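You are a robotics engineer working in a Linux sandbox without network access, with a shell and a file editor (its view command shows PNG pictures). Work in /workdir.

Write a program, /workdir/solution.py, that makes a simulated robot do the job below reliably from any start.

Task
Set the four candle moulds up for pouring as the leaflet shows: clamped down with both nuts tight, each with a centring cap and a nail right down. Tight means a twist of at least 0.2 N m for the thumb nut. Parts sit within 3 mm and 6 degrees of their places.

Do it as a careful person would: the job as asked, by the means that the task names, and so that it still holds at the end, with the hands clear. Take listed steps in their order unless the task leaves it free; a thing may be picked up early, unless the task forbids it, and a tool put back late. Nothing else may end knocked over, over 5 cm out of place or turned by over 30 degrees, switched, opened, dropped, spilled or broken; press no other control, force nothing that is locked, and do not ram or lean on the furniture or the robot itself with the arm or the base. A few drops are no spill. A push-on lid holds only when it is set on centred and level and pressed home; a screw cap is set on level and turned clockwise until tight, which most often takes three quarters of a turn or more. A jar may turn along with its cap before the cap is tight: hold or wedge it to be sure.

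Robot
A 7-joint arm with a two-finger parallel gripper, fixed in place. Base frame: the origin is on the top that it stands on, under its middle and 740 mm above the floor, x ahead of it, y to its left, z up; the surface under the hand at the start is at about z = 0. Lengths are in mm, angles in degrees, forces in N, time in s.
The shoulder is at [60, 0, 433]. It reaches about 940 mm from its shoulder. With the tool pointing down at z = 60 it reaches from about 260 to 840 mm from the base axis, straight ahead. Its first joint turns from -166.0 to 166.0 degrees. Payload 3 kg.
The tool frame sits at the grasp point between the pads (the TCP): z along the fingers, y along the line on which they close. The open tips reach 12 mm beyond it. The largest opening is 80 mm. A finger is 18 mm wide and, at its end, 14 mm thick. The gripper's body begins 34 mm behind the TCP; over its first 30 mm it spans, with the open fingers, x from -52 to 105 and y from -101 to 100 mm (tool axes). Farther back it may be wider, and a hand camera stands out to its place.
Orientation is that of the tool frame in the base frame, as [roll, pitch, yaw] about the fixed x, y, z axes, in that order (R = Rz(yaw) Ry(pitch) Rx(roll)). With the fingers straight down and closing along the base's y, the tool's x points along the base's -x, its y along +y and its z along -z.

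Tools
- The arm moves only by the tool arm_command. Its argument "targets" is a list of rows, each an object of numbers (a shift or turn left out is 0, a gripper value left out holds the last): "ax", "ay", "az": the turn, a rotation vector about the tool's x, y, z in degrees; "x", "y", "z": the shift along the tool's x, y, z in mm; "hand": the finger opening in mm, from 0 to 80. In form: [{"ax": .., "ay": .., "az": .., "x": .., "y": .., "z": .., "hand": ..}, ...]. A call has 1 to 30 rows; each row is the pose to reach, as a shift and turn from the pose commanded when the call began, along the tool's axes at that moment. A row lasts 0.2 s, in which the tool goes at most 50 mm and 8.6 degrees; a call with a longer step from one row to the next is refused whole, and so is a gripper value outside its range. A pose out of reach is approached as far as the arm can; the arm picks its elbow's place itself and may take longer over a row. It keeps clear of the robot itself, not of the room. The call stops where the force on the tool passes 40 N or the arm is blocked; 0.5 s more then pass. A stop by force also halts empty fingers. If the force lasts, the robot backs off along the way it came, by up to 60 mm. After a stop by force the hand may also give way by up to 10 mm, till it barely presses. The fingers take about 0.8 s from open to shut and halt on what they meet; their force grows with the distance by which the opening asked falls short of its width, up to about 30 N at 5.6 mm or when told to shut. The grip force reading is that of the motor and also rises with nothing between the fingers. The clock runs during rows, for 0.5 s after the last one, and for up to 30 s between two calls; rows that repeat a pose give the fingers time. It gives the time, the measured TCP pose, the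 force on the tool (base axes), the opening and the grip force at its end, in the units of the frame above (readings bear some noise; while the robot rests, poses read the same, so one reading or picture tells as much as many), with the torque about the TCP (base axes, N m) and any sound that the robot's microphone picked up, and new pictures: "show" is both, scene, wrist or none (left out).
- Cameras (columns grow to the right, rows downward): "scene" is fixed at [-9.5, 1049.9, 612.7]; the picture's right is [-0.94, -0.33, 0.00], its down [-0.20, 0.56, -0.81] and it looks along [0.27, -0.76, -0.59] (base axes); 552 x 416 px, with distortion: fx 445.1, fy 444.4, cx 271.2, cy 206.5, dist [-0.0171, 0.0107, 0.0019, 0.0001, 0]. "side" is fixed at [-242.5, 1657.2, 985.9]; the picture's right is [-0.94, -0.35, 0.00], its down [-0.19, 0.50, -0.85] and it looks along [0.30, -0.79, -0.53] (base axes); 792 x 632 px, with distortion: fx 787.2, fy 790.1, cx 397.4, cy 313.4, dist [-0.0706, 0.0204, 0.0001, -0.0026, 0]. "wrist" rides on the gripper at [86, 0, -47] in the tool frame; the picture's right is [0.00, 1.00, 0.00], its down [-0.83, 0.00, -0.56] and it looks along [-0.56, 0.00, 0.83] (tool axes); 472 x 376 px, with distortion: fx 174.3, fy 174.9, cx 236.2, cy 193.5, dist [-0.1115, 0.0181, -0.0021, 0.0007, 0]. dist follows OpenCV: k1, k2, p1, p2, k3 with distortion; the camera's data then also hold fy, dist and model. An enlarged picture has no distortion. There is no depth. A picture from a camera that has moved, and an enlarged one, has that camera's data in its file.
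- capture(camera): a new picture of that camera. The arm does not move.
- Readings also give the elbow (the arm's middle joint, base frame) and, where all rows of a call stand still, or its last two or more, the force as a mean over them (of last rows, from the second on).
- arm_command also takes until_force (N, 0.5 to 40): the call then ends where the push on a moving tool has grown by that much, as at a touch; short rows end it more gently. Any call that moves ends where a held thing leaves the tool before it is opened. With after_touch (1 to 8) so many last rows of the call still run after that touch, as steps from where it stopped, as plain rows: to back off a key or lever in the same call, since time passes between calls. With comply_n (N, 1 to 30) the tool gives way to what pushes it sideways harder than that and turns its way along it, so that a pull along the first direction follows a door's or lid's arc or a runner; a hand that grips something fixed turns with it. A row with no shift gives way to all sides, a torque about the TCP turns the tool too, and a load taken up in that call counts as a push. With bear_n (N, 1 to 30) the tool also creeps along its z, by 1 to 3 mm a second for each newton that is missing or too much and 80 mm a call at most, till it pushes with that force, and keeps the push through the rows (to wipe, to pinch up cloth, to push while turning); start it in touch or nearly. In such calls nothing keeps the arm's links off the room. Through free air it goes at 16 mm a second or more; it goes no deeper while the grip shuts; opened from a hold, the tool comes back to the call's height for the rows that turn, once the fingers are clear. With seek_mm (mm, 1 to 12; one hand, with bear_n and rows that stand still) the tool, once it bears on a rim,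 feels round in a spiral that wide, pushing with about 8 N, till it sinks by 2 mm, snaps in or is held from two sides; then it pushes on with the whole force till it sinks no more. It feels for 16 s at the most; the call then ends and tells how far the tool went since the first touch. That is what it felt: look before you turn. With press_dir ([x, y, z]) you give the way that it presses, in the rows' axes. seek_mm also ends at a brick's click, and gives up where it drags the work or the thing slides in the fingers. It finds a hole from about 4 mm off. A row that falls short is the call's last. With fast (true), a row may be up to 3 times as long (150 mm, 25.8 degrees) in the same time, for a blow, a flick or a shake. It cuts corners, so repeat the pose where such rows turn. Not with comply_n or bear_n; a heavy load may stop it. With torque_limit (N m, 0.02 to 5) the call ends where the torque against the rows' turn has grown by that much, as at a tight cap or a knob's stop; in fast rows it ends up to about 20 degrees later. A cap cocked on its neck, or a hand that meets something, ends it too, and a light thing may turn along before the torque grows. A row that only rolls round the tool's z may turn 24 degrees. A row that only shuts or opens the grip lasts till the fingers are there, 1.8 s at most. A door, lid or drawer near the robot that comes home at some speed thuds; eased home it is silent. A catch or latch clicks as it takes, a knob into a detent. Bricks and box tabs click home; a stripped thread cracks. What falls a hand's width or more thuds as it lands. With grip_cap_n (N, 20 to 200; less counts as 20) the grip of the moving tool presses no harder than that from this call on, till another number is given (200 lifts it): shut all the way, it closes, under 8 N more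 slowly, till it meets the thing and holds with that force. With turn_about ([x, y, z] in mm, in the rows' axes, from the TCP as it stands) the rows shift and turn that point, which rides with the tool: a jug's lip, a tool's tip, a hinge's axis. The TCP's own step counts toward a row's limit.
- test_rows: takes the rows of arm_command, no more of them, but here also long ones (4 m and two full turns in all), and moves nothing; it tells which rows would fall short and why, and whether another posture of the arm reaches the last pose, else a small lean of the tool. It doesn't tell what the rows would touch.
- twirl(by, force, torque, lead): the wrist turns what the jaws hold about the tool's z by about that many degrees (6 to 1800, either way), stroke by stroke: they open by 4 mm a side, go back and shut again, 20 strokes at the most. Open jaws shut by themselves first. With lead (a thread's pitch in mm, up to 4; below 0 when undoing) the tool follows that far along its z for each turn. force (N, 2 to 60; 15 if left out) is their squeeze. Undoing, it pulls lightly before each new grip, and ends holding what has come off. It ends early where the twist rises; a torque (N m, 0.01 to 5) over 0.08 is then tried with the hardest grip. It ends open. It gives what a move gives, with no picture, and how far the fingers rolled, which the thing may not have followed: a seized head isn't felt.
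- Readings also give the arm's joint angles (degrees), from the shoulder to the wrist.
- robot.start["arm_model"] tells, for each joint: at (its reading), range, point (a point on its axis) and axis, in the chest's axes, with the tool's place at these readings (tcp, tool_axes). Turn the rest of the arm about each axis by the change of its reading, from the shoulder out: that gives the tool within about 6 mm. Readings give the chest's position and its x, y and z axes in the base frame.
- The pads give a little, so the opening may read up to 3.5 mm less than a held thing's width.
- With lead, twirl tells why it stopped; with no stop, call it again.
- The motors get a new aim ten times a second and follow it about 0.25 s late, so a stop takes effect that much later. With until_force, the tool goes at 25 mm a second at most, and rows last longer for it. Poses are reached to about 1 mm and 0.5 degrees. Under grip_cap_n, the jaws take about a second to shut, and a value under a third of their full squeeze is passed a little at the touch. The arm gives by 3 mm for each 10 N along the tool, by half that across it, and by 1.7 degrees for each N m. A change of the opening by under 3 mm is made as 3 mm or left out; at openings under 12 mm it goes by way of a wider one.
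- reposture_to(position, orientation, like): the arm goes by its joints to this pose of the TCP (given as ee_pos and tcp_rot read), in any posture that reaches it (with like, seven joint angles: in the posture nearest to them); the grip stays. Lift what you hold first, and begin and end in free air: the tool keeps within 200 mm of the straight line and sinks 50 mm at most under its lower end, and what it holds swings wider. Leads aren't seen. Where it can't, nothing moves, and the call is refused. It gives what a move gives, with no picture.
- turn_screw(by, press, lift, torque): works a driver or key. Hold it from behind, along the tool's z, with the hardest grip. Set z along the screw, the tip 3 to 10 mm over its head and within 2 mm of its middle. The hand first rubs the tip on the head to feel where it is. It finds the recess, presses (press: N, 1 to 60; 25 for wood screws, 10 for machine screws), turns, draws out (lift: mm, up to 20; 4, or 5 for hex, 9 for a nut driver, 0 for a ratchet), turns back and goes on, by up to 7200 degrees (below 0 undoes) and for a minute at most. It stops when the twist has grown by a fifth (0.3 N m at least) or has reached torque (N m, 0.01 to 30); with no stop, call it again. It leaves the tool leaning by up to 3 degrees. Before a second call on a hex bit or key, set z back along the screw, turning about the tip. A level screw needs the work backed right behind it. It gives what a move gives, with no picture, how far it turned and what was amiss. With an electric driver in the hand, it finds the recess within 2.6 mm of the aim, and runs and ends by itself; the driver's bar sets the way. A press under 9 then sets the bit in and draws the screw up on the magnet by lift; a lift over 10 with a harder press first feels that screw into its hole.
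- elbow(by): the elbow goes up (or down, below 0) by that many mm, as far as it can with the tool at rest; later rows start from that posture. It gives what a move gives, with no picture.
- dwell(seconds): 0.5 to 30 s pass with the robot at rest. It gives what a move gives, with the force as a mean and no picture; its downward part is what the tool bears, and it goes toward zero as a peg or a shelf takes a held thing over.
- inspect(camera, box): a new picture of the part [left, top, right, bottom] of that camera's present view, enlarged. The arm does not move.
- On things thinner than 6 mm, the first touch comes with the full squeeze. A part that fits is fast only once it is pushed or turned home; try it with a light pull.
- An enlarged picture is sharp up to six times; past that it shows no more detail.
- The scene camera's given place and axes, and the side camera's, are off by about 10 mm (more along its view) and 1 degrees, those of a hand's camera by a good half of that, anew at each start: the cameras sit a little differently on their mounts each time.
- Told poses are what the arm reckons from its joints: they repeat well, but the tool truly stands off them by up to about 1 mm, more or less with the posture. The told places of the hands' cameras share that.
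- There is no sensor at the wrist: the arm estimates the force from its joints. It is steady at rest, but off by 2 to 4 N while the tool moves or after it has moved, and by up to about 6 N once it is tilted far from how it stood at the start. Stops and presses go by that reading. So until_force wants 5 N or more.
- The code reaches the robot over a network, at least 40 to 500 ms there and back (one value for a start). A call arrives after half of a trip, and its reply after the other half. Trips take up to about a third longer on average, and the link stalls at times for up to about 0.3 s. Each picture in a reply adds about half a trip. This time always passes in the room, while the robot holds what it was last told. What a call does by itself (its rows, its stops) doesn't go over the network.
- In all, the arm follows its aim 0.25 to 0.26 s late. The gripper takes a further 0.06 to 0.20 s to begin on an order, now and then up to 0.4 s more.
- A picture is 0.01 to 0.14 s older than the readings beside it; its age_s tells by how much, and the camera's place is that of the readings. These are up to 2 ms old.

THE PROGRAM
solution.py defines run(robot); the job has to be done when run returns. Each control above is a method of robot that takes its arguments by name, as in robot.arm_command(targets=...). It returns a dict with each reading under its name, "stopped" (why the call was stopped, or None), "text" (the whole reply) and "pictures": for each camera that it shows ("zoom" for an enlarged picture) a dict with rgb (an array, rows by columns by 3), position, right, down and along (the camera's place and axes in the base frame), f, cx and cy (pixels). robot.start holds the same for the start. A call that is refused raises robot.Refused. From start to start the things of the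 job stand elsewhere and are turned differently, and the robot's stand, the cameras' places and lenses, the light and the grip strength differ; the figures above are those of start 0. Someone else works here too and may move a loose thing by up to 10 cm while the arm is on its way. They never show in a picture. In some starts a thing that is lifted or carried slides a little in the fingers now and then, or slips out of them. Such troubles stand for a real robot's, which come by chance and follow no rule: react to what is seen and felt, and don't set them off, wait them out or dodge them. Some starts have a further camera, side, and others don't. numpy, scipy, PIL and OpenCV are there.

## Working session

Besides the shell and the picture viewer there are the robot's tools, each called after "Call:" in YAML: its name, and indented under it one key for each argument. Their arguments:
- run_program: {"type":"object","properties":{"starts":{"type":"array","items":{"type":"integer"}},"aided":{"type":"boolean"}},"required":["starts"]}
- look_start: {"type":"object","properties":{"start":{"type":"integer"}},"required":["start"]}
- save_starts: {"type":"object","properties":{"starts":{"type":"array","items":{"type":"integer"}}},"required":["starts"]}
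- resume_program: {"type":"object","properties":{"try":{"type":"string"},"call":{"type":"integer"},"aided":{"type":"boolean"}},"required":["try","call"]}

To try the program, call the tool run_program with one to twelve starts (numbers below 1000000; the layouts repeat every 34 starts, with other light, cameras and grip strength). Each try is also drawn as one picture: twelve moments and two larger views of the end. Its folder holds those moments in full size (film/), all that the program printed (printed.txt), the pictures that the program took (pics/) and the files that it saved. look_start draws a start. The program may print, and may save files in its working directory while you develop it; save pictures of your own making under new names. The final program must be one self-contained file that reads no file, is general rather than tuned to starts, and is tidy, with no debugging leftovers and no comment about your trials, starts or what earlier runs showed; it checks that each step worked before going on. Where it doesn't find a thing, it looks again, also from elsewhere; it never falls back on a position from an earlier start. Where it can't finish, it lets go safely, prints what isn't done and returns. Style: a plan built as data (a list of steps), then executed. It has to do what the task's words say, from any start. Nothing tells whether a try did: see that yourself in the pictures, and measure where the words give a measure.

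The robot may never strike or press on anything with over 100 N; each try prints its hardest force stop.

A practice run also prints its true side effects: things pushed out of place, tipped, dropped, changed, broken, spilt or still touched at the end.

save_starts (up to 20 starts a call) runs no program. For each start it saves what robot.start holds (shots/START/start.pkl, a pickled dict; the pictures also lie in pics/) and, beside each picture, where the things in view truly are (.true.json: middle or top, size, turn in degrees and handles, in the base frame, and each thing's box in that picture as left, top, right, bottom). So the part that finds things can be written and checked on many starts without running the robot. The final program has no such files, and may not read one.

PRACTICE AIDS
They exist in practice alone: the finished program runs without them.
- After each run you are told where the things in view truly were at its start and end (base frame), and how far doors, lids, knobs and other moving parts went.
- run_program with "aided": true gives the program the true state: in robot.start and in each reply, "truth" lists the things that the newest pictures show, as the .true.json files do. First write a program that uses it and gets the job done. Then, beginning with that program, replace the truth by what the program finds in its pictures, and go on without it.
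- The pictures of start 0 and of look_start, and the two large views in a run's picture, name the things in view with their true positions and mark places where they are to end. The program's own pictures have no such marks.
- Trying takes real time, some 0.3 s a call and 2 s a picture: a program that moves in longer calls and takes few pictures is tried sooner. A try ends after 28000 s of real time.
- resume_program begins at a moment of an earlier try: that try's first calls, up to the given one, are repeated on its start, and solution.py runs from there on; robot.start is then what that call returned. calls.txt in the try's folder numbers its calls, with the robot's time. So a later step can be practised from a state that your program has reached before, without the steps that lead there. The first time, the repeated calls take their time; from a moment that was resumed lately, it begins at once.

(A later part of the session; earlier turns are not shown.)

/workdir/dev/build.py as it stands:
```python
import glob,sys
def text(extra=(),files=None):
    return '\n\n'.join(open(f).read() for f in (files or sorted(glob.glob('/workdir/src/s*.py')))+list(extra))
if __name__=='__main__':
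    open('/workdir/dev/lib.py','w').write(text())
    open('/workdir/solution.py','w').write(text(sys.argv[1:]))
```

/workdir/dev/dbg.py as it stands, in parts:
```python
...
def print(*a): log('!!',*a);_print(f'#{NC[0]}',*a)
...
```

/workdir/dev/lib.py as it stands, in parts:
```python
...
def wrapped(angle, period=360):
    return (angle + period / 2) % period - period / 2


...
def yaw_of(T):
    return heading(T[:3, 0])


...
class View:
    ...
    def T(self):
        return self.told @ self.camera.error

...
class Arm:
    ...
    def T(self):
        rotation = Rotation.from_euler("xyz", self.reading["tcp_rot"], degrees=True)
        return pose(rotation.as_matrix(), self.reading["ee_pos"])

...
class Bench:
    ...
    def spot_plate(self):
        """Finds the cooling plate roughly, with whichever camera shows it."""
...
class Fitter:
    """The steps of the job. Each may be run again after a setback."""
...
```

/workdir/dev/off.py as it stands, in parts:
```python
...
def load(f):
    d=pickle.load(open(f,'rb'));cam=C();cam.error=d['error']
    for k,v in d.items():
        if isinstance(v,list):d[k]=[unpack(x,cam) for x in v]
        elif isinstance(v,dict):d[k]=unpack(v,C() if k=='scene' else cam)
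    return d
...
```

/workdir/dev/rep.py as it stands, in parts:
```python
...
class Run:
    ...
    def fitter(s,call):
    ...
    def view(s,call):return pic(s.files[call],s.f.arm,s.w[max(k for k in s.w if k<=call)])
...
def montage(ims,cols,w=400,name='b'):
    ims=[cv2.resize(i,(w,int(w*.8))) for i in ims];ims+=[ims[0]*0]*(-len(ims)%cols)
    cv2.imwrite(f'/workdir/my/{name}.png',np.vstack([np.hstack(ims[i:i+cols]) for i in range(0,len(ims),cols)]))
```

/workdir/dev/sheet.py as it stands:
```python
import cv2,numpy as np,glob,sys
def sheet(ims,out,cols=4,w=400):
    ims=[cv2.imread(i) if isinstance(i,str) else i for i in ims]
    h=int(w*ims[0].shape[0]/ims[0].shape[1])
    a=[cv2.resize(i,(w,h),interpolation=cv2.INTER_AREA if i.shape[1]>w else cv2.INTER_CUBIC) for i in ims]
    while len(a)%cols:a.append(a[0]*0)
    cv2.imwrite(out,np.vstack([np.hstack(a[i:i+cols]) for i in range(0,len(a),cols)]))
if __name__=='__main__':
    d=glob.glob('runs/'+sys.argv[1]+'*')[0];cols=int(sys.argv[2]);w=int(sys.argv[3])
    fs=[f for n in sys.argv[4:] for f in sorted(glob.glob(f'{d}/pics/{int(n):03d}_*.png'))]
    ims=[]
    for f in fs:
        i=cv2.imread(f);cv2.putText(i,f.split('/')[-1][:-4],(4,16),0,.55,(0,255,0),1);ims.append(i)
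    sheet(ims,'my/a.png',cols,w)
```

```bash
cd /workdir && export OMP_NUM_THREADS=1 OPENBLAS_NUM_THREADS=1 && cat dev/off.py | head -30; cat dev/drop.py; cat dev/dbg.py; cat dev/rep.py; ls shots | wc -l
cat > dev/b1.py <<'E'
from off import *
class R:
    class Refused(Exception):pass
    def __init__(s,k): s.start=pickle.load(open(f'shots/{k}/start.pkl','rb'))
    def capture(s,camera): return {'pictures':s.start['pictures']}
for k in map(int,sys.argv[1:]):
    f=Fitter(R(k));t0=time.time();f.arm.lift=lambda *a:0
    t=[x for x in json.load(open(f'shots/{k}/pics/000_scene.true.json'))['things'] if x['name']=='cooling plate'][0]
    try:f.bench.spot_plate();print(k,(f.bench.plate.T[:2,3]-t['centre'][:2]).round(),round(wrapped(yaw_of(f.bench.plate.T)-t['yaw'],180)),round(time.time()-t0),flush=True)
    except Setback as e:print(k,e,flush=True)
E
(timeout 500 python3 dev/b1.py $(seq 0 2 33) > /tmp/b1a.txt 2>&1 &); timeout 500 python3 dev/b1.py $(seq 1 2 33) | tr '\n' ';'; sleep 10; cat /tmp/b1a.txt | tr '\n' ';'
```

```text
import sys,pickle,json,time,glob;sys.path.insert(0,'/workdir/dev')
from lib import *
from sheet import sheet
np.set_printoptions(precision=2,suppress=True,linewidth=200)
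I=np.eye(4)
def show(T): return np.r_[T[:3,3],Rotation.from_matrix(T[:3,:3]).as_euler('xyz',degrees=True)]
def draw(view,group,others=(),S=2):
    im=cv2.resize(view.rgb[:,:,::-1],None,fx=S,fy=S,interpolation=cv2.INTER_CUBIC)
    if group:
        for u in view.project(view.edges_of(group,others)[0])[0]: cv2.circle(im,tuple(int(v) for v in ((u+.5)*S-.5)*8),8,(0,255,0),-1,cv2.LINE_AA,3)
    return im
class C: error=np.eye(4)
def unpack(d,cam,opening=80):
    M=d['matrix'];T=d['told']
    return View(dict(rgb=d['rgb'],f=M[0,0],fy=M[1,1],cx=M[0,2]+.5,cy=M[1,2]+.5,position=T[:3,3],right=T[:3,0],down=T[:3,1],along=T[:3,2]),cam,[Body(Shape(30,*gripper(opening)),d['hand'])])
def load(f):
    d=pickle.load(open(f,'rb'));cam=C();cam.error=d['error']
    for k,v in d.items():
        if isinstance(v,list):d[k]=[unpack(x,cam) for x in v]
        elif isinstance(v,dict):d[k]=unpack(v,C() if k=='scene' else cam)
    return d
class Rob:
    class Refused(Exception):pass
    def __init__(s,k):s.start=pickle.load(open(f'/workdir/shots/{k%34}/start.pkl','rb'))
def pic(f,arm,opening=80):
    d=json.load(open(f[:-4]+'.json'));d['rgb']=cv2.imread(f)[:,:,::-1]
    return View(d,arm.camera,[Body(Shape(30,*gripper(opening)),told_pose(d)@inv(arm.mount))])
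DROPS={'fit mould 2':[65],'fit nut 1':[75],'fit nut 2':[60,20],'fit cap 2':[88],'fit nail 1':[10],'fit nail 2':[20]}
STEP=[''];LOST={};LOGT=[None]
_plan=build_plan
def build_plan(p):
    P={e[0]:e for e in _plan(p)}
    return [P['fit '+n] for n in('mould 1','mould 2','mould 3','mould 4','clamp plate','nut 1','nut 2','cap 1','cap 2','nail 1','nail 2')]
_carry=Fitter.carry
def carry(self,goals):
    arm=self.arm
    if DROPS.get(STEP[0]) and tilt_of(arm.T@arm.load.T)<10:
        tilt=DROPS[STEP[0]].pop(0);log('   DROP',tilt)
        if tilt:arm.move(raised(arm.T,5)@pitched(tilt*(1 if arm.T[2,0]<.45 else -1)))
        arm.robot.arm_command(targets=[{'hand':arm.opening+12}])
        arm.report_slip()
    return _carry(self,goals)
Fitter.carry=carry
_missing=Bench.missing
Bench.missing=lambda self,kind:max(_missing(self,kind)-LOST.get(kind.name,0),0)
_attempt2=attempt
def attempt(f,name,step,a,**k):
    STEP[0]=name
    if name.startswith('fit'):
        kind,n=a[0].kind,name[-1];under={'cap':'mould','nail':'cap'}.get(kind.name)
        if under and f'{under} {n}' not in f.bench.fitted:return True
    ok=_attempt2(f,name,step,a,tries=6)
    if not ok:
        print('GAVE UP',name);_attempt2(f,'let go',Fitter.give_up,(),tries=2)
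    return ok or name.startswith('fit ')
_search=Bench.search
def search(self,kind,*a):
    old=list(self.loose);_search(self,kind,*a)
    if self.missing(kind):print('LOST',kind.name);LOST[kind.name]=LOST.get(kind.name,0)+self.missing(kind)
Bench.search=search
_stock=Bench.stock
def stock(self,kind):
    s=_stock(self,kind);t=[p for p in s if tilt_of(p.T)>5]
    return t if t and sys._getframe(1).f_code.co_name=='pick' else s
Bench.stock=stock
_exam=Bench.examine
def exam(self,part):
    r=_exam(self,part)
    try:
        t=TRUTH[0];t=t['things'] if isinstance(t,dict) else t
        log('   truth',[(x['name'],x['centre'],x.get('tilt')) for x in t if norm(np.array(x['centre'])-part.middle)<40])
    except Exception as e:log('   truth?',str(TRUTH[0])[:200])
    return r
Bench.examine=exam
import warnings;warnings.filterwarnings('ignore','Gimbal')
import time, pickle, sys, traceback
np.set_printoptions(precision=2,suppress=True,linewidth=200)
NC=[0];TRUTH=[None]
_log=open('log.txt','w');_print=print
def log(*a): _print(*a,file=_log,flush=True)
def print(*a): log('!!',*a);_print(f'#{NC[0]}',*a)
def show(T): return np.r_[T[:3,3],Rotation.from_matrix(T[:3,:3]).as_euler('xyz',degrees=True)].round(1)
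class Proxy:
    def __init__(s,r):s.r=r;s.start=r.start;s.Refused=r.Refused
    def __getattr__(s,control):
        def f(**a):
            NC[0]+=1
            try:r=getattr(s.r,control)(**a)
            except s.Refused as e:
                log(f'#{NC[0]} REFUSED',control,e,np.array(a.get('like',0)));raise
            if r.get('truth'):TRUTH[0]=r['truth']
            if 'ee_pos' in r:
                extra=[l for l in r['text'].split('\n') if not l.startswith('stopped') and l.split(':')[0] not in ('time_s','ee_pos','tcp_rot','ft_force','torque','width','grasp_force','joint angles','elbow',"joints allow a turn about the tool's z of",'chest position','chest axes','mean force','stopped','stops so far')]
                o={k:(np.round(v,2).tolist()) for k,v in a.items() if k not in('targets','position','orientation','like')}
                if 'targets' in a:o['to']=[round(v) for v in a['targets'][-1].values()]
                if 'like' in a:o['dq']=int(abs(np.array(r['joint angles'])-a['like']).max())
                log(f'#{NC[0]}',control[:5],o,'t',r['time_s'],r['ee_pos'],'F',r['ft_force'],'w',r['width'],r['grasp_force'],np.round(r['joint angles']).astype(int).tolist(),r['torque'] if control=='twirl' or 'torque_limit' in a else '',(r['stopped'] or '').split(';')[0].replace('the force on the tool changed by as much as was asked','touch'),extra or '')
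            return r
        return f
def draw(view,group,others=(),name=None,S=2):
    im=cv2.resize(view.rgb[:,:,::-1],None,fx=S,fy=S,interpolation=cv2.INTER_CUBIC)
    for u in view.project(view.edges_of(group,others)[0])[0]: cv2.circle(im,tuple(int(v) for v in ((u+.5)*S-.5)*8),10,(0,255,0),-1,cv2.LINE_AA,3)
    if name: cv2.imwrite(f'd{NC[0]:04d}_{name}.jpg',im,[1,70])
    return im
_locate=locate
def locate(views,group,frame,spans,play,others=(),*a,**k):
    ch,s=_locate(views,group,frame,spans,play,others,*a,**k);who=sys._getframe(1).f_code.co_name
    if who not in('sightings','candidates'):
        log('  ',who,'#%d'%NC[0],'%.2f'%s,*(['n%d'%len(views[0].edges_of(group,others)[0])] if who=='sight_assembly' else []),motion_of(inv(frame)@ch@frame).round(1),show(ch@group[0].T))
        if s<.62:draw(views[0],[b.moved(ch) for b in group],others,who)
    return ch,s
_sightings=sightings
def sightings(views,group,rests,*a,**k):
    t=time.process_time();f=_sightings(views,group,rests,*a,**k);n=[n for n,v in globals().items() if v is group[0].shape][0]
    if n in('PLATE','RACK','BOARD','LEAFLET'):log('   sightings',n,'%.0fs'%(time.process_time()-t),*['%.2f %s %d;'%(s,T[:2,3].round().astype(int),yaw_of(T)) for s,T in f[:3]])
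    return f
_cand=Bench.candidates
def cand(self,kind,views,spots,step,tilts,least,*a):
    t=time.process_time();f=_cand(self,kind,views,spots,step,tilts,.2,*a)
    log('   cand',kind.name,'#%d'%NC[0],len(views),len(tilts),'%.0fs'%(time.process_time()-t),*['%.2f %s %d;'%(s,p.middle.round().astype(int),tilt_of(p.T)) for s,p in f[:5]])
    if len(views)==3 and f:cv2.imwrite(f'd{NC[0]:04d}_exam.jpg',np.hstack([cv2.resize(draw(v,[f[0][1]],self.bodies()),(520,420)) for v in views]),[1,70])
    return [x for x in f if x[0]>least]
Bench.candidates=cand
_ratings=ratings
def ratings(*a,**k):
    r=_ratings(*a,**k)
    if sys._getframe(1).f_code.co_name=='check':log('   check',a[1][0].kind.name,r)
    return r
_calibrate=calibrate
def calibrate(c,p,v,o):
    _calibrate(c,p,v,o);log('   cal',motion_of(c.error),show(p.T),np.array([support([x],[p],o) for x,_ in v]))
_best=Fitter.best_grasp
def best(self,part,holds,goals,*a):
    t=time.process_time();r=_best(self,part,holds,goals,*a)
    log('   grasp',holds.__name__[:5],part.kind.name,part.middle.round(),'tilt %d'%tilt_of(part.T),len(goals),'%.0fs'%(time.process_time()-t),r and ('lean %d'%lean_of(r[0].T),show(inv(part.T)@r[0].T).tolist(),r[0].width,float(r[0].aside),'%.1f'%r[0].cost));return r
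Fitter.best_grasp=best
_attempt=attempt
SHAPES={id(v):n for n,v in list(globals().items()) if isinstance(v,Shape)}
STATES=[]
def snapshot(f,name):
    b=f.bench;p=lambda x:x and (SHAPES.get(id(x.shape)) or (x.shape.step,[vars(q) for q in x.shape.prisms]),x.T)
    STATES.append(dict(name=name,call=NC[0],error=f.arm.camera.error,joints=f.arm.joints,plate=p(b.plate),fitted={k:p(v) for k,v in b.fitted.items()},load=p(f.arm.load),**{k:[p(x) for x in getattr(b,k)] for k in('boards','fences','loose')}))
    pickle.dump(STATES,open('states.pkl','wb'))
def attempt(f,name,*a,**k):
    log('==',name,'#%d'%NC[0]);snapshot(f,name);return _attempt(f,name,*a,**k)
_ts=Bench.take_stock
def ts(self,kind,views,*a,**k):
    class F:bench=self;arm=self.arm
    snapshot(F,'stock '+kind.name);return _ts(self,kind,views,*a,**k)
Bench.take_stock=ts
_run=run
def run(robot):
    try:_run(Proxy(robot))
    except Exception:print(traceback.format_exc()[-900:])
from off import *
import lib,os,re
class Run:
    def __init__(s,name):
        s.dir=f'/workdir/runs/{name}';s.k=int(name.split('start')[1]);d=f'/workdir/my/keep/{s.k}'
        d=d if os.path.isdir(d) else s.dir+'/pics'
        fs=sorted((f for f in glob.glob(d+'/*.png') if '/000_' not in f),key=lambda f:int(os.path.basename(f).split('_')[0]))
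        n=[int(l.split()[0]) for l in open(s.dir+'/calls.txt') if 'inspect' in l or 'capture' in l]
        assert len(n)==len(fs),(len(n),len(fs));s.files=dict(zip(n,fs))
        s.states=pickle.load(open(s.dir+'/states.pkl','rb'));s.w={0:80}
        for l in open(s.dir+'/log.txt'):
            m=re.match(r'#(\d+) .* w (\S+) ',l)
            if m:s.w[int(m[1])]=float(m[2])
    def fitter(s,call):
        S=[x for x in s.states if x['call']<=call][-1];f=Fitter(Rob(s.k));b=f.bench
        def un(x):
            if not x:return x
            n,T=x
            if not isinstance(n,str):return Body(Shape(n[0],*[Prism(p['z0'],p['z1'],p['size'],p['centre'],p['holes']) for p in n[1]]),T)
            sh=getattr(lib,n);k=[k for k in KINDS if k.shape is sh]
            return Part(k[0],T) if k else Body(sh,T)
        b.plate=un(S['plate']);b.fitted={k:un(v) for k,v in S['fitted'].items()}
        for k in('boards','fences','loose'):setattr(b,k,[un(x) for x in S[k]])
        f.arm.camera.error=S['error'];s.f=f;return f
    def view(s,call):return pic(s.files[call],s.f.arm,s.w[max(k for k in s.w if k<=call)])
    def last(s,call,n):return [s.view(c) for c in [c for c in s.files if c<=call][-n:]]
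def montage(ims,cols,w=400,name='b'):
    ims=[cv2.resize(i,(w,int(w*.8))) for i in ims];ims+=[ims[0]*0]*(-len(ims)%cols)
    cv2.imwrite(f'/workdir/my/{name}.png',np.vstack([np.hstack(ims[i:i+cols]) for i in range(0,len(ims),cols)]))
34
1 [ 7. 16.] 0 3;3 [ 19. -16.] 0 3;5 [-7. -5.] -1 3;7 [-1. 10.] -1 3;9 [-12. -11.] 0 2;11 [-27.   7.] 0 3;13 [-14. -11.] 0 2;15 [1. 1.] -1 3;17 [-2.  2.] 0 2;19 [-10. -19.] 0 3;21 [-10.   9.] 1 2;23 [-4. -3.] -1 2;25 [-8. -0.] 0 3;27 [  0. -21.] 0 3;29 [ 6. -6.] 0 3;31 [  4. -19.] 0 3;33 [-22.  -3.] -2 3;0 [-2. -1.] 0 3;2 [34. -1.] 1 3;4 [10.  5.] 1 3;6 [ 8. -1.] 0 4;8 [ 3. -4.] 0 3;10 [-5. -7.] 0 2;12 [12.  6.] 0 2;14 [6. 8.] 0 2;16 [-10.  18.] 0 4;18 [-21.  11.] 0 2;20 [16. -3.] 0 2;22 [ 7. -2.] 1 3;24 [ 1. 10.] 0 3;26 [ 16. -11.] 1 3;28 [-17.  26.] -1 3;30 [  9. -14.] -1 3;32 [3. 7.] 0 2;
```

```bash
cd /workdir && cp -r src my/src_ctx8 && python3 dev/build.py dev/dbg.py dev/drop.py
```

```text
(no output)
```

Call:
run_program:
  starts: [43,39]
  aided: true

```text
start 43: the program ran to its end; ended at 1330 s after 591 calls; force stops 0; side effects: none; picture: runs/022_start43/film.png
truly, at the start (base frame, mm): cooling plate middle [260.0, 210.0, 43.0], turned -90.0 degrees; single mould middle [321.0, 39.0, 43.0], turned -93.0 degrees; centring cap middle [226.0, 45.0, 21.0], turned -93.0 degrees; long nail middle [277.0, 545.0, 59.0], turned -92.0 degrees; single mould middle [316.0, -43.0, 43.0], turned -93.0 degrees; centring cap middle [221.0, -37.0, 21.0], turned -93.0 degrees; long nail middle [275.0, 500.0, 59.0], turned -92.0 degrees; single mould middle [415.0, 33.0, 43.0], turned -93.0 degrees; centring cap middle [216.0, -119.0, 21.0], turned -93.0 degrees; long nail middle [274.0, 455.0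, 59.0], turned -92.0 degrees; single mould middle [411.0, -49.0, 43.0], turned -93.0 degrees; centring cap middle [311.0, -125.0, 21.0], turned -93.0 degrees; long nail middle [272.0, 410.0, 59.0], turned -92.0 degrees; clamp plate middle [382.0, 474.0, 25.0], turned -92.0 degrees; thumb nut middle [221.0, 543.0, 17.0], turned -8.0 degrees; thumb nut middle [211.0, 434.0, 17.0], turned -92.0 degrees
truly, at the end (base frame, mm): cooling plate middle [260.0, 210.0, 43.0], turned -90.0 degrees; single mould middle [321.0, 39.0, 43.0], turned -93.0 degrees; centring cap middle [226.0, 45.0, 21.0], turned -93.0 degrees; long nail middle [277.0, 545.0, 59.0], turned -92.0 degrees; single mould middle [316.0, -43.0, 43.0], turned -93.0 degrees; centring cap middle [221.0, -37.0, 21.0], turned -93.0 degrees; long nail middle [275.0, 500.0, 59.0], turned -92.0 degrees; single mould middle [223.0, 173.0, 44.0], turned -76.0 degrees; centring cap middle [216.0, -119.0, 21.0], turned -93.0 degrees; long nail middle [274.0, 455.0, 59.0], turned -92.0 degrees; single mould middle [314.0, 177.0, 56.0], turned 111.0 degrees; centring cap middle [93.0, 539.0, 12.0], turned 150.0 degrees; long nail middle [272.0, 410.0, 59.0], turned -92.0 degrees; clamp plate middle [255.0, 217.0, 86.0], turned -91.0 degrees; thumb nut middle [274.0, 523.0, 17.0], turned 126.0 degrees; thumb nut middle [211.0, 434.0, 17.0], turned -92.0 degrees
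uld
#130 fit mould 2: the fingers didn't close on the mould
#137 fit mould 2: the fingers didn't close on the mould
#182 fit mould 2: the mould isn't seen where it was let go
#182 GAVE UP fit mould 2
#206 fit mould 3: the fingers didn't close on the mould
#212 fit mould 3: the fingers didn't close on the mould
#218 fit mould 3: the fingers didn't close on the mould
#224 fit mould 3: the fingers didn't close on the mould
#230 fit mould 3: the fingers didn't close on the mould
#236 fit mould 3: the fingers didn't close on the mould
#236 GAVE UP fit mould 3
#242 fit mould 4: the fingers didn't close on the mould
#248 fit mould 4: the fingers didn't close on the mould
#254 fit mould 4: the fingers didn't close on the mould
#260 fit mould 4: the fingers didn't close on the mould
#266 fit mould 4: the fingers didn't close on the mould
#272 fit mould 4: the fingers didn't close on the mould
#272 GAVE UP fit mould 4
#308 fit clamp plate: the clamp plate stopped 28 mm above its seat
#337 fit clamp plate: the clamp plate stopped 27 mm above its seat
#366 fit clamp plate: the clamp plate stopped 26 mm above its seat
#395 fit clamp plate: the clamp plate stopped 28 mm above its seat
#424 fit clamp plate: the clamp plate stopped 27 mm above its seat
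#453 fit clamp plate: the clamp plate stopped 27 mm above its seat
#453 GAVE UP fit clamp plate
#458 let go: the clamp plate isn't seen where it was let go
#468 fit nut 1: the nut has left the fingers
#486 fit nut 1: no nut was found that the hand can take
#486 fit nut 1: no nut was found that the hand can take
#486 fit nut 1: no nut was found that the hand can take
#486 fit nut 1: no nut was found that the hand can take
#486 fit nut 1: no nut was found that the hand can take
#486 GAVE UP fit nut 1
#486 fit nut 2: no nut was found that the hand can take
#486 fit nut 2: no nut was found that the hand can take
#486 fit nut 2: no nut was found that the hand can take
#486 fit nut 2: no nut was found that the hand can take
#486 fit nut 2: no nut was found that the hand can take
#486 fit nut 2: no nut was found that the hand can take
#486 GAVE UP fit nut 2
#508 fit cap 1: the cooling plate isn't where it was
#523 fit cap 1: the cooling plate isn't where it was
#538 fit cap 1: the cooling plate isn't where it was
#553 fit cap 1: the cooling plate isn't where it was
#568 fit cap 1: the cooling plate isn't where it was
#583 fit cap 1: the cooling plate isn't where it was
#583 GAVE UP fit cap 1
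#591 The moulds are ready for pouring.

start 39: the program ran to its end; ended at 1624 s after 585 calls; force stops 0; side effects: none; picture: runs/022_start39/film.png
truly, at the start (base frame, mm): cooling plate middle [424.0, 76.0, 43.0], turned -134.0 degrees; single mould middle [343.0, -79.0, 43.0], turned -1.0 degrees; centring cap middle [284.0, -27.0, 21.0], turned -135.0 degrees; long nail middle [681.0, 294.0, 59.0], turned -133.0 degrees; single mould middle [293.0, -152.0, 43.0], turned -135.0 degrees; centring cap middle [226.0, -85.0, 21.0], turned -135.0 degrees; long nail middle [650.0, 261.0, 59.0], turned -133.0 degrees; single mould middle [419.0, -161.0, 43.0], turned -135.0 degrees; centring cap middle [168.0, -143.0, 21.0], turned -135.0 degrees; long nail middle [620.0, 227.0, 59.0], turned -133.0 degrees; single mould middle [361.0, -219.0, 43.0], turned -135.0 degrees; centring cap middle [235.0, -210.0, 21.0], turned -135.0 degrees; long nail middle [590.0, 194.0, 59.0], turned -133.0 degrees; clamp plate middle [714.0, 171.0, 25.0], turned -133.0 degrees; thumb nut middle [642.0, 330.0, 17.0], turned 138.0 degrees; thumb nut middle [530.0, 230.0, 17.0], turned 106.0 degrees
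truly, at the end (base frame, mm): cooling plate middle [423.0, 76.0, 43.0], turned -134.0 degrees; single mould middle [423.0, 128.0, 44.0], turned 43.0 degrees; centring cap middle [425.0, 24.0, 83.0], turned -136.0 degrees; long nail middle [371.0, 76.0, 64.0], turned 100.0 degrees; single mould middle [476.0, 77.0, 44.0], turned -102.0 degrees; centring cap middle [225.0, -86.0, 21.0], turned -135.0 degrees; long nail middle [425.0, 24.0, 64.0], turned -136.0 degrees; single mould middle [371.0, 76.0, 44.0], turned -77.0 degrees; centring cap middle [168.0, -143.0, 21.0], turned -135.0 degrees; long nail middle [620.0, 228.0, 59.0], turned -132.0 degrees; single mould middle [424.0, 24.0, 44.0], turned 176.0 degrees; centring cap middle [371.0, 76.0, 83.0], turned -137.0 degrees; long nail middle [590.0, 195.0, 59.0], turned -132.0 degrees; clamp plate middle [424.0, 76.0, 78.0], turned -134.0 degrees; thumb nut middle [360.0, 12.0, 83.0], turned -157.0 degrees; thumb nut middle [486.0, 140.0, 83.0], turned 53.0 degrees
#72 fit mould 2: the mould has left the fingers
#96 fit mould 2: the fingers didn't close on the mould
#104 fit mould 2: the fingers didn't close on the mould
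#119 fit mould 2: the mould isn't seen where it was let go
#143 fit mould 2: the fingers didn't close on the mould
#233 fit nut 1: the nut has left the fingers
#267 fit nut 1: the nut isn't seen where it was let go
#316 fit nut 2: the nut has left the fingers
#379 fit cap 2: the cap has left the fingers
#445 fit nail 1: the nail has left the fingers
#491 fit nail 2: the nail has left the fingers
#517 fit nail 2: the nail has left the fingers
#571 fit nail 2: the nail stopped 74 mm above its seat
#585 The moulds are ready for pouring.
```

```bash
cd /workdir; cat dev/lg.sh; for k in 43 39; do rm -rf my/keep/$k.old; mv my/keep/$k my/keep/$k.old; cp -r runs/022_start$k/pics my/keep/$k; done; dev/lg.sh 022_start43 60 185 230 | cut -c1-260
```

```text
#!/bin/bash
awk -v a=$2 -v b=$3 '/^#[0-9]+/{n=substr($1,2)+0} n>=a&&n<=b' /workdir/runs/$1/log.txt | sed -e "s/'//g" -e 's/, /,/g' -e 's/until_force/uf/' -e 's/  */ /g' -e 's/ t [0-9.]* / /; s/arm_c //; s/: /:/g; s/stopped in //' | cut -c1-${4:-190}
#61 {uf:9,to:[-5,1,12,0,0,0]} [222.9,173.8,73.0] F [-0.9,0.6,-2.2] w 51.6 35.1 [31,25,10,162,-17,20,13] 
#62 {uf:7,to:[-8,0,17,0,0,0]} [223.1,173.9,57.1] F [-0.6,1.0,-0.8] w 51.6 35.2 [33,28,8,160,-19,17,14] row 10:touch 
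#63 {to:[0,0,0,0,0,0,62]} [223.1,173.8,56.9] F [-1.0,0.7,-0.1] w 61.6 0.1 [33,28,8,160,-19,17,14] 
#64 {to:[19,0,-41,0,0,0]} [222.7,173.4,102.1] F [-0.5,1.0,-0.6] w 61.6 0.1 [27,17,14,164,-13,24,10] 
 let_go #65 0.86 [-0.2 0.2 -0.1 0.1 0. -0. ] [222.3 173. 9.9 0.1 -0. 15. ]
== fit mould 2 #65
 grasp squar mould [409. -48. 46.] tilt 0 24 7s (lean 7,[0.4,-0.0,66.5,180.0,-8.0,180.0],44.5,0.0,1.5)
#66 {to:[18,0,-37,0,0,0]} [222.5,172.7,142.1] F [-0.7,1.7,-2.1] w 61.6 0.0 [24,7,20,167,-4,32,4] 
#67 repos {dq:1} [409.7,-48.6,141.7] F [-0.9,0.1,-0.5] w 61.6 0.1 [3,13,-9,158,5,18,-11] 
#68 {to:[0,0,0,0,0,0,58]} [409.7,-48.7,141.6] F [-0.7,0.0,-0.4] w 57.6 0.1 [3,13,-10,158,5,17,-11] 
 sight #69 0.68 [-0.4 -0.1 -0.5 0.1 -0.3 0. ] [409.3 -48.2 11.1 0.1 -0.4 -0. ]
#70 {uf:9,to:[-8,0,63,0,0,0]} [409.4,-48.3,77.5] F [0.3,-0.3,-0.1] w 57.6 0.0 [-1,26,-4,154,9,8,-14] 
#71 {to:[0,0,0,0,0,0,0]} [409.4,-48.2,77.7] F [0.3,-0.2,-0.2] w 44.3 35.2 [-1,26,-4,154,9,8,-14] 
#72 {to:[15,0,-116,0,0,0]} [408.6,-48.4,194.7] F [-0.1,0.0,-1.1] w 44.3 34.3 [5,1,-12,160,-2,27,-6] 
 sight_load #73 0.87 [ 0.8 -0.3 -3. 0.1 0.2 0. ] [409.1 -48.5 125.2 0.2 -0.1 0.1]
 DROP 65
#74 {to:[2,0,-5,0,65,0]} [408.1,-48.2,199.4] F [-0.9,0.6,-1.0] w 44.3 34.5 [6,38,-11,113,-1,102,-8] 
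#75 {to:[56]} [408.2,-48.4,199.5] F [-1.0,0.5,-0.2] w 56.3 0.1 [6,38,-11,113,-1,102,-8] 
#76 {to:[0,0,0,0,0,0,0]} [408.2,-48.3,199.3] F [-1.0,0.5,-0.2] w 0.0 27.2 [6,38,-11,113,-1,102,-8] 
!! fit mould 2:the mould has left the fingers
#77 {to:[0,0,0,0,0,0,80]} [408.6,-48.5,200.2] F [-1.9,1.1,-0.5] w 79.7 0.0 [6,38,-11,113,-1,102,-8] 
#78 repos {dq:1} [416.4,-89.0,260.4] F [0.3,0.9,-0.9] w 79.7 0.1 [-24,-8,7,156,21,42,43] 
#83 repos {dq:2} [427.5,-11.8,260.2] F [0.1,2.1,0.0] w 79.7 0.2 [7,-8,-5,156,-21,41,-43] 
 cand mould #87 8 1 9s
 cand mould #87 8 4 25s 0.72 [382 -52 36] 89; 0.38 [528 33 28] 93; 0.27 [ 380 -111 34] 87; 0.36 [591 54 28] 86; 0.21 [426 -49 46] 91;
#88 repos {dq:10} [377.8,-64.1,186.6] F [0.0,0.6,-0.8] w 79.7 0.1 [-8,-2,-3,169,-1,12,98] 
#90 repos {dq:2} [432.4,-59.7,178.6] F [-0.5,-0.3,-1.0] w 79.7 0.0 [-11,9,2,150,-1,36,0] 
#92 repos {dq:14} [381.6,-38.6,186.7] F [0.7,-0.2,-0.9] w 79.7 0.1 [-14,-2,8,169,1,12,-99] 
 cand mould #93 3 4 7s 0.80 [382 -51 34] 90;
 truth [(single mould,[382.0,-52.0,35.0],90)]
 grasp squar mould [382. -51. 34.] tilt 90 24 2s None
 grasp squar mould [382. -51. 34.] tilt 90 48 2s None
 grasp squar mould [382. -51. 34.] tilt 90 816 1s (lean 10,[-3.0,0.0,65.5,-180.0,80.0,180.0],44.5,0.0,1.7)
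#94 repos {dq:2} [413.4,-52.3,141.1] F [0.0,1.1,0.2] w 79.7 0.0 [2,14,-9,156,4,21,-8] 
#95 {to:[0,0,0,0,0,0,58]} [413.3,-52.3,141.1] F [0.0,0.9,0.1] w 57.7 0.0 [2,14,-9,156,4,21,-8] 
 sight #96 0.82 [-0.3 -0.3 0.4 -0. -0.1 -0. ] [347.5 -50. 34.6 178.7 90. 176.2]
#97 {uf:9,to:[-18,0,102,0,0,0]} [412.8,-52.8,37.1] F [0.1,0.2,-0.2] w 57.7 0.0 [-4,35,-2,149,9,7,-12] 
#98 {to:[0,0,0,0,0,0,0]} [412.5,-52.9,37.3] F [0.3,0.3,-0.2] w 44.3 34.5 [-3,35,-3,149,9,6,-12] 
#99 {to:[21,0,-118,0,0,0]} [412.1,-52.9,157.0] F [-0.1,-0.6,-1.5] w 44.3 34.9 [3,10,-10,157,2,23,-7] 
 sight_load #100 0.84 [-0.4 -0.1 0.7 0.2 0.3 -0. ] [ 347.3 -49.9 154.5 -123.6 89.9 -126.4]
 sight_load #101 0.83 [ 0.2 -0. -0.1 0. -0. 0. ] [ 347.3 -49.9 154.2 -110.9 89.9 -113.7]
#102 repos {dq:0} [116.8,454.5,157.2] F [-0.9,0.2,-1.0] w 44.3 34.6 [59,21,20,140,0,27,48] 
#103 {uf:9,to:[-19,0,111,0,0,0]} [116.0,454.8,43.6] F [-0.4,-0.8,-1.2] w 44.3 35.2 [66,40,13,134,-6,14,51] 
#104 {uf:6,to:[-4,0,24,0,0,0]} [115.3,454.9,28.4] F [-0.5,0.4,-0.1] w 44.3 35.3 [66,42,12,132,-6,13,51] row 11:touch 
#105 {to:[0,0,0,0,0,0,54]} [115.3,454.9,28.3] F [-0.6,0.1,-0.1] w 54.3 0.1 [66,42,12,132,-6,13,51] 
#106 {to:[8,0,-44,0,0,0]} [115.4,454.0,73.3] F [-1.1,-0.9,-0.6] w 54.3 0.0 [64,35,14,136,-4,17,51] 
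 let_go #107 0.84 [ 0.2 -0.1 -3.4 -0. 0. 0.1] [ 59.4 421.9 25.6 -179.8 90. -149.7]
 grasp squar mould [ 89. 439. 26.] tilt 90 24 3s (lean 45,[-2.1,-0.0,44.1,-180.0,45.0,-180.0],51.5,0.0,6.6)
#108 {to:[12,-1,-67,0,0,0]} [115.5,453.2,141.2] F [0.0,1.3,-0.5] w 54.3 0.1 [60,23,19,140,-1,24,49] 
#109 repos {dq:0} [117.1,441.3,147.8] F [-1.4,0.8,-0.9] w 54.3 0.0 [60,25,17,132,12,45,37] 
#110 repos {dq:0} [97.4,443.7,142.5] F [-0.8,-0.2,-1.3] w 54.3 0.0 [61,33,13,123,26,62,25] 
#111 {to:[0,0,0,0,0,0,64]} [97.5,444.1,142.8] F [-0.6,0.0,-0.8] w 64.4 0.1 [61,33,13,123,26,62,25] 
 sight #112 0.87 [-0.2 0.5 0.5 0.1 -0.2 0. ] [ 59.2 422.4 26. 8.9 89.8 39.1]
#113 {uf:9,to:[-81,1,81,0,0,0]} [97.3,444.6,28.6] F [-1.2,1.9,-0.5] w 64.4 0.0 [62,50,13,115,24,53,22] 
#114 {to:[0,0,0,0,0,0,0]} [97.5,445.1,29.1] F [-0.7,1.8,0.0] w 41.5 32.4 [62,50,13,115,24,53,22] 
#115 {to:[0,0,0,0,0,0,64]} [97.5,444.8,28.8] F [-0.5,2.3,-0.1] w 64.5 0.0 [62,50,13,115,24,53,22] 
!! fit mould 2:the fingers didnt close on the mould
 grasp squar mould [ 89. 439. 26.] tilt 89 24 3s (lean 9,[-3.0,0.0,65.5,180.0,-80.0,-0.0],44.5,0.0,6.8)
#116 {to:[81,0,-81,0,0,0]} [97.9,444.9,143.2] F [-0.6,1.1,0.2] w 64.5 0.1 [61,33,13,123,26,62,25] 
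#117 repos {dq:2} [117.7,443.4,178.6] F [-1.0,1.0,0.2] w 64.5 0.1 [59,21,18,132,13,49,-52] 
#118 repos {dq:1} [115.6,454.8,141.1] F [-0.6,0.6,0.9] w 64.5 0.1 [59,24,20,140,-2,25,-130] 
#119 {to:[0,0,0,0,0,0,58]} [115.6,454.9,141.2] F [-0.7,0.8,0.9] w 57.5 0.1 [59,24,20,140,-2,25,-130] 
 sight #120 0.86 [-0.2 0.2 -0.3 -0.2 0.3 1.2] [ 59.3 422. 25.9 163.1 89.8 -165.6]
#121 {uf:9,to:[19,-1,111,0,0,-1]} [114.9,456.3,29.3] F [0.9,0.9,0.2] w 57.5 0.0 [65,42,13,132,-8,14,-128] 
#122 {to:[0,0,0,0,0,0,0]} [115.1,456.3,29.3] F [1.0,1.3,0.1] w 35.8 32.1 [65,42,13,132,-8,14,-128] 
#123 {to:[0,0,0,0,0,0,58]} [115.1,456.3,29.2] F [0.9,1.0,0.2] w 57.7 0.0 [65,42,13,132,-8,14,-128] 
!! fit mould 2:the fingers didnt close on the mould
 grasp squar mould [ 88. 440. 26.] tilt 90 24 3s (lean 25,[-2.7,0.0,43.8,180.0,-65.0,-0.1],51.5,0.0,7.6)
#124 {to:[-20,0,-111,0,0,0]} [114.9,456.3,141.6] F [-0.7,0.8,-0.6] w 57.7 0.1 [59,24,21,139,-2,25,-131] 
#125 repos {dq:2} [96.3,444.3,142.7] F [-0.7,1.4,-0.8] w 57.7 0.1 [64,25,16,134,18,40,-148] 
#126 {to:[0,0,0,0,0,0,64]} [96.5,444.4,142.6] F [-0.8,1.2,-0.9] w 64.7 0.0 [64,25,16,134,18,40,-148] 
 sight #127 0.87 [-0.7 -0.1 -0.1 0. -0. 0.6] [ 58.9 421.5 25.8 160.3 89.8 -167.8]
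#128 {uf:9,to:[48,0,104,0,0,-1]} [96.1,444.6,28.9] F [-0.6,0.3,-0.8] w 64.7 0.0 [66,43,14,127,16,29,-150] 
#129 {to:[0,0,0,0,0,0,0]} [96.2,444.6,28.6] F [-0.4,0.6,-0.7] w 41.2 31.9 [66,44,14,127,16,29,-150] 
#130 {to:[0,0,0,0,0,0,64]} [96.2,444.6,28.6] F [-0.4,0.2,-0.7] w 64.2 0.0 [66,44,14,127,16,29,-150] 
!! fit mould 2:the fingers didnt close on the mould
 grasp squar mould [ 88. 440. 26.] tilt 90 24 4s (lean 10,[-3.0,0.0,65.5,180.0,-80.0,-0.1],44.5,0.0,8.5)
#131 {to:[-49,0,-104,0,0,0]} [95.8,444.0,143.0] F [-0.5,1.3,0.3] w 64.2 0.0 [64,25,16,134,17,40,-148] 
#132 repos {dq:1} [114.8,456.0,141.8] F [-1.2,0.5,-0.6] w 64.2 0.0 [72,22,10,139,10,26,-140] 
#133 {to:[0,0,0,0,0,0,58]} [114.5,455.9,141.7] F [-1.8,0.5,-0.8] w 57.2 0.0 [72,22,10,139,10,26,-140] 
 sight #134 0.84 [-0.5 -0.5 -0. -0. -0. 0.1] [ 58.4 421. 25.8 169.5 89.8 -158.4]
#135 {uf:9,to:[19,0,111,0,0,0]} [114.0,455.7,28.5] F [0.2,0.7,0.6] w 57.2 0.0 [73,42,8,132,8,14,-141] 
#136 {to:[0,0,0,0,0,0,0]} [114.0,455.7,28.5] F [0.2,0.7,0.5] w 35.8 32.6 [73,42,8,132,8,14,-141] 
#137 {to:[0,0,0,0,0,0,58]} [114.0,455.7,28.4] F [0.3,0.7,0.6] w 57.7 0.0 [73,42,8,132,8,14,-141] 
!! fit mould 2:the fingers didnt close on the mould
 grasp squar mould [ 87. 439. 26.] tilt 90 24 3s (lean 45,[-2.1,0.0,44.1,-180.0,45.0,180.0],51.5,0.0,8.7)
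#138 {to:[-20,0,-111,0,0,0]} [113.7,455.2,141.4] F [0.2,1.1,-0.1] w 57.7 0.1 [71,22,10,139,9,26,-140] 
#139 repos {dq:1} [112.4,443.7,178.3] F [-0.5,1.2,0.3] w 57.7 0.0 [69,20,9,132,18,50,-58] 
#140 repos {dq:0} [95.7,444.6,142.8] F [-0.7,1.8,-0.2] w 57.7 0.0 [70,33,4,121,30,65,21] 
#141 {to:[0,0,0,0,0,0,64]} [95.9,444.7,143.1] F [-0.8,1.7,-0.5] w 64.7 0.1 [70,33,4,121,30,65,21] 
 sight #142 0.89 [-1.1 -0.6 0.2 0.1 -0.3 0.3] [ 57.4 420.2 25.8 8.7 89.9 41.1]
#143 {uf:9,to:[-81,0,82,0,0,0]} [95.2,443.7,28.0] F [-1.4,2.1,-0.3] w 64.7 0.1 [70,49,6,114,30,56,17] 
#144 {to:[0,0,0,0,0,0,0]} [95.0,443.5,28.3] F [-1.1,1.0,-0.1] w 41.6 32.2 [70,49,6,114,30,56,17] 
#145 {to:[90,0,-91,0,0,0]} [94.9,443.2,156.1] F [-0.9,0.9,-2.0] w 41.6 32.1 [68,30,7,123,28,66,22] 
 sight_load #146 0.24 [ 0.6 -0.4 -1.3 0.2 0. -0. ] [ 56.7 418.7 153.2 6.2 89.7 38.3]
 sight_load #146 0.42 [ 15.7 0.4 -4. -0.3 -12.6 -0. ] [ 55.1 418.2 128.8 -0.2 77.1 32.4]
#147 {to:[17,0,-17,0,0,0]} [94.5,442.7,180.6] F [-1.2,1.9,-1.5] w 41.6 31.3 [68,27,7,124,28,68,23] 
#148 repos {dq:0} [311.9,177.2,179.5] F [-1.5,0.6,-0.8] w 41.6 31.7 [20,9,11,151,8,52,-170] 
 sight_load #149 0.58 [ 2.6 -0.3 -0.1 0.1 5.4 -0. ] [ 298.4 173.2 126.4 0.4 5.3 -165.2]
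 sight_load #149 0.62 [ 3.5 -0.2 0.1 -0.1 7.2 0. ] [ 299. 173.4 126.3 0.2 7. -165.2]
 sight_assembly #149 0.70 n523 [ 0.4 -0.6 -0.1 0. 0. -0.2] [259.1 210.3 -0.1 0. 0. 89.8]
#150 {uf:9,to:[50,-1,74,0,-5,0]} [314.0,177.4,90.2] F [-1.3,1.2,-0.7] w 41.6 31.3 [20,28,10,143,6,46,-171] 
 sight_load #151 0.57 [ 1.6 -0.3 1.3 0.2 2.3 -0. ] [ 295.8 172.6 39.3 0.3 2.1 -165.3]
 sight_load #151 0.55 [-0. -0.4 0.1 0.3 -1.1 0. ] [ 294.6 172.3 39.1 0.4 -1.3 -165.3]
 sight_assembly #151 0.79 n231 [-0.9 -0.7 0.6 0. 0. 0.4] [259.5 210.9 0.6 0. 0. 90.2]
#152 {uf:9,to:[10,-1,9,0,-2,0]} [316.3,179.3,76.8] F [-0.9,1.1,-0.4] w 41.6 31.4 [19,32,10,140,6,47,-171] 
#153 {uf:7,to:[12,0,15,0,0,0]} [317.2,179.4,67.4] F [0.2,2.2,0.3] w 41.6 32.0 [19,34,9,139,5,46,-171] row 8:touch 
#154 {uf:15,to:[6,0,8,0,0,0]} [317.2,179.2,67.4] F [0.3,1.3,1.4] w 41.6 31.9 [19,34,10,139,5,46,-171] row 4:touch 
#155 {uf:15,to:[6,0,8,0,0,0]} [317.0,178.9,67.3] F [1.3,1.4,1.2] w 41.6 31.7 [19,34,10,139,5,47,-171] row 4:touch 
#156 {uf:15,to:[6,0,7,0,0,0]} [317.0,179.0,67.3] F [-0.4,1.5,0.1] w 41.6 31.3 [19,34,10,139,5,47,-171] row 4:touch 
#157 {to:[-15,0,-17,0,0,0]} [316.3,179.1,89.8] F [-1.1,0.8,-1.8] w 41.6 31.5 [18,30,10,141,5,49,-171] 
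 sight_load #158 0.57 [-1.3 -0. -1.7 0.5 -2.4 0. ] [ 295.8 173.2 38.8 0.5 -2.5 -164.6]
 sight_load #158 0.56 [-1.5 -0.1 -1.8 0.6 -3.1 0. ] [ 295.4 173.1 38.9 0.6 -3.2 -164.6]
 sight_assembly #158 0.82 n231 [-0. -0. 0.8 0. 0. 0.3] [259.3 210.8 0.8 0. 0. 90.5]
#159 {uf:9,to:[6,0,10,0,3,0]} [314.2,179.5,78.4] F [-1.3,1.1,-0.8] w 41.6 31.8 [19,30,11,143,5,44,-171] 
#160 {uf:7,to:[12,0,15,0,0,0]} [314.3,179.3,67.1] F [0.5,1.4,0.5] w 41.6 32.1 [18,33,10,142,5,43,-171] row 8:touch 
#161 {uf:15,to:[5,1,6,0,0,0]} [314.7,179.2,67.0] F [-0.6,2.5,0.6] w 41.6 31.7 [18,33,11,142,4,43,-171] row 4:touch 
#162 {uf:15,to:[5,0,6,0,0,0]} [314.8,179.3,67.0] F [-0.4,1.6,0.1] w 41.6 31.4 [18,33,11,142,5,43,-171] row 3:touch 
#163 {uf:15,to:[5,1,6,0,0,0]} [314.8,179.3,67.3] F [1.1,1.7,0.7] w 41.6 32.1 [18,33,11,142,4,43,-170] row 3:touch 
#164 {to:[-15,0,-19,0,0,0]} [314.5,179.0,91.8] F [-0.9,1.4,-1.2] w 41.6 31.4 [17,28,12,143,5,46,-170] 
 sight_load #165 0.59 [ 1.9 -0.5 1.2 -0.1 3. 0. ] [ 296.6 174.7 40.2 0.2 3. -164.6]
 sight_load #165 0.60 [ 2.2 -0.3 1.4 -0.3 4.4 0. ] [ 297.5 174.9 40.1 -0. 4.4 -164.6]
 sight_assembly #165 0.78 n240 [-0. 0.2 0.8 0. 0. -0.2] [259.5 210.8 0.8 0. 0. 90.3]
#166 {uf:9,to:[3,1,0,0,-3,0]} [316.5,178.4,90.8] F [-0.3,2.7,-1.1] w 41.6 31.4 [17,30,12,141,5,49,-171] 
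 sight_load #167 0.55 [-0. -0. -0.2 0.4 -0.2 -0. ] [ 296. 173.4 40.1 0.3 -0.1 -164.7]
 sight_load #167 0.53 [-0.3 -0.1 1. -1. 4.7 0. ] [ 300. 175.7 39.8 -1.1 4.8 -164.7]
 sight_assembly #167 0.80 n235 [-0. 0.1 0.7 0. 0. -0. ] [259.6 210.7 0.7 0. 0. 90.2]
#168 {uf:9,to:[9,0,9,0,0,0]} [318.1,178.3,77.4] F [-2.1,2.6,-2.1] w 41.6 32.1 [17,32,11,140,4,47,-171] 
#169 {uf:7,to:[12,0,14,0,0,0]} [318.0,178.7,67.6] F [-0.1,3.0,-0.7] w 41.6 31.5 [17,34,11,140,4,46,-171] row 7:touch 
#170 {uf:15,to:[6,0,7,0,0,0]} [318.3,179.0,67.5] F [-1.0,2.1,0.8] w 41.6 32.0 [17,34,11,139,4,47,-170] row 4:touch 
#171 {uf:15,to:[6,0,7,0,0,0]} [317.9,178.4,67.6] F [0.3,1.8,1.5] w 41.6 31.3 [16,34,12,139,4,47,-171] row 4:touch 
#172 {uf:15,to:[6,0,7,0,0,0]} [318.0,178.7,67.5] F [0.2,2.4,0.5] w 41.6 31.6 [17,34,12,139,4,47,-170] row 4:touch 
#173 {to:[-15,0,-17,0,0,0]} [317.3,178.1,90.9] F [-0.6,1.7,-2.3] w 41.6 31.6 [15,30,13,141,4,49,-171] 
 sight_load #174 0.56 [-1.4 0.3 -0.7 0.1 -1.6 -0. ] [ 296.9 173.3 40.1 -0.2 -1.6 -164.8]
 sight_load #174 0.55 [-0.2 0.2 1.3 -1.2 5.3 0.1] [ 301.1 175.7 39.9 -1.5 5.3 -164.8]
 sight_assembly #174 0.79 n234 [ 0. 0.1 0.8 0. 0. -0. ] [259.6 210.6 0.8 0. 0. 90.2]
#175 {uf:9,to:[6,0,11,0,2,0]} [315.2,178.3,78.4] F [0.1,0.6,-0.3] w 41.6 31.5 [15,31,13,142,4,45,-171] 
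#176 {uf:7,to:[12,0,15,0,0,0]} [315.1,178.5,67.5] F [0.1,1.0,0.9] w 41.6 32.0 [16,33,12,141,4,43,-171] row 8:touch 
#177 {uf:15,to:[5,0,7,0,-1,0]} [314.9,178.8,66.4] F [-0.9,1.7,-1.1] w 41.6 31.4 [16,34,12,141,4,44,-171] row 5:touch 
#178 {uf:15,to:[4,1,6,0,0,0]} [314.9,178.4,64.6] F [-0.7,1.9,-1.6] w 41.6 31.6 [16,34,12,141,3,44,-170] row 4:touch 
#179 {uf:15,to:[3,0,4,0,0,0]} [314.5,178.5,63.2] F [-0.2,1.7,-1.8] w 41.6 31.7 [16,34,12,140,3,44,-170] row 3:touch 
#180 {to:[0,0,0,0,0,0,52]} [314.5,178.4,63.7] F [-1.4,2.8,2.3] w 51.7 0.3 [16,34,12,140,3,44,-170] 
#181 {to:[-29,-1,-35,0,0,0]} [313.6,177.9,108.7] F [0.1,1.5,-0.2] w 51.6 0.1 [14,26,14,144,4,49,-170] 
 let_go #182 0.29 [1.8 3.3 7.3 0.1 0. 0. ] [ 298.5 177.1 17.3 -0.1 -0. -164.8]
!! fit mould 2:the mould isnt seen where it was let go
!! GAVE UP fit mould 2
== let go #182
#183 {to:[-35,0,-41,0,0,0]} [312.7,177.4,162.3] F [0.0,2.1,-0.6] w 51.6 0.0 [12,16,17,146,6,56,-171] 
== fit mould 3 #183
#184 {to:[0,0,0,0,0,0,80]} [312.8,177.5,162.0] F [0.0,1.9,-0.5] w 79.6 0.0 [12,16,17,146,6,56,-171] 
#185 repos {dq:0} [330.6,198.4,260.5] F [0.1,1.5,-1.1] w 79.6 0.1 [31,-10,6,157,1,48,-1] 
```

```bash
cd /workdir && export OMP_NUM_THREADS=1 OPENBLAS_NUM_THREADS=1 && cat > dev/b2.py <<'E'
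from rep import *
r=Run('022_start43');f=r.fitter(100)
montage([r.view(c).rgb[:,:,::-1] for c in (96,100,107,112,142,146,149,151,182)],3,460)
E
python3 dev/b2.py; sed -n 114,115p runs/022_start43/calls.txt | cut -c1-400; ls runs/022_start43 | head -50
```

```text
114 293.8 s arm_command
115 295.5 s arm_command
calls.txt
d0041_survey.jpg
d0093_exam.jpg
d0146_sight_load.jpg
d0149_sight_load.jpg
d0151_sight_load.jpg
d0158_sight_load.jpg
d0165_sight_load.jpg
d0167_sight_load.jpg
d0174_sight_load.jpg
d0182_let_go.jpg
d0200_exam.jpg
d0293_sight_assembly.jpg
d0297_sight_assembly.jpg
d0458_let_go.jpg
d0486_exam.jpg
d0496_sight_assembly.jpg
d0511_sight_assembly.jpg
d0526_sight_assembly.jpg
d0541_sight_assembly.jpg
d0556_sight_assembly.jpg
d0571_sight_assembly.jpg
film
film.png
log.txt
pics
printed.txt
solution.py
states.pkl
```

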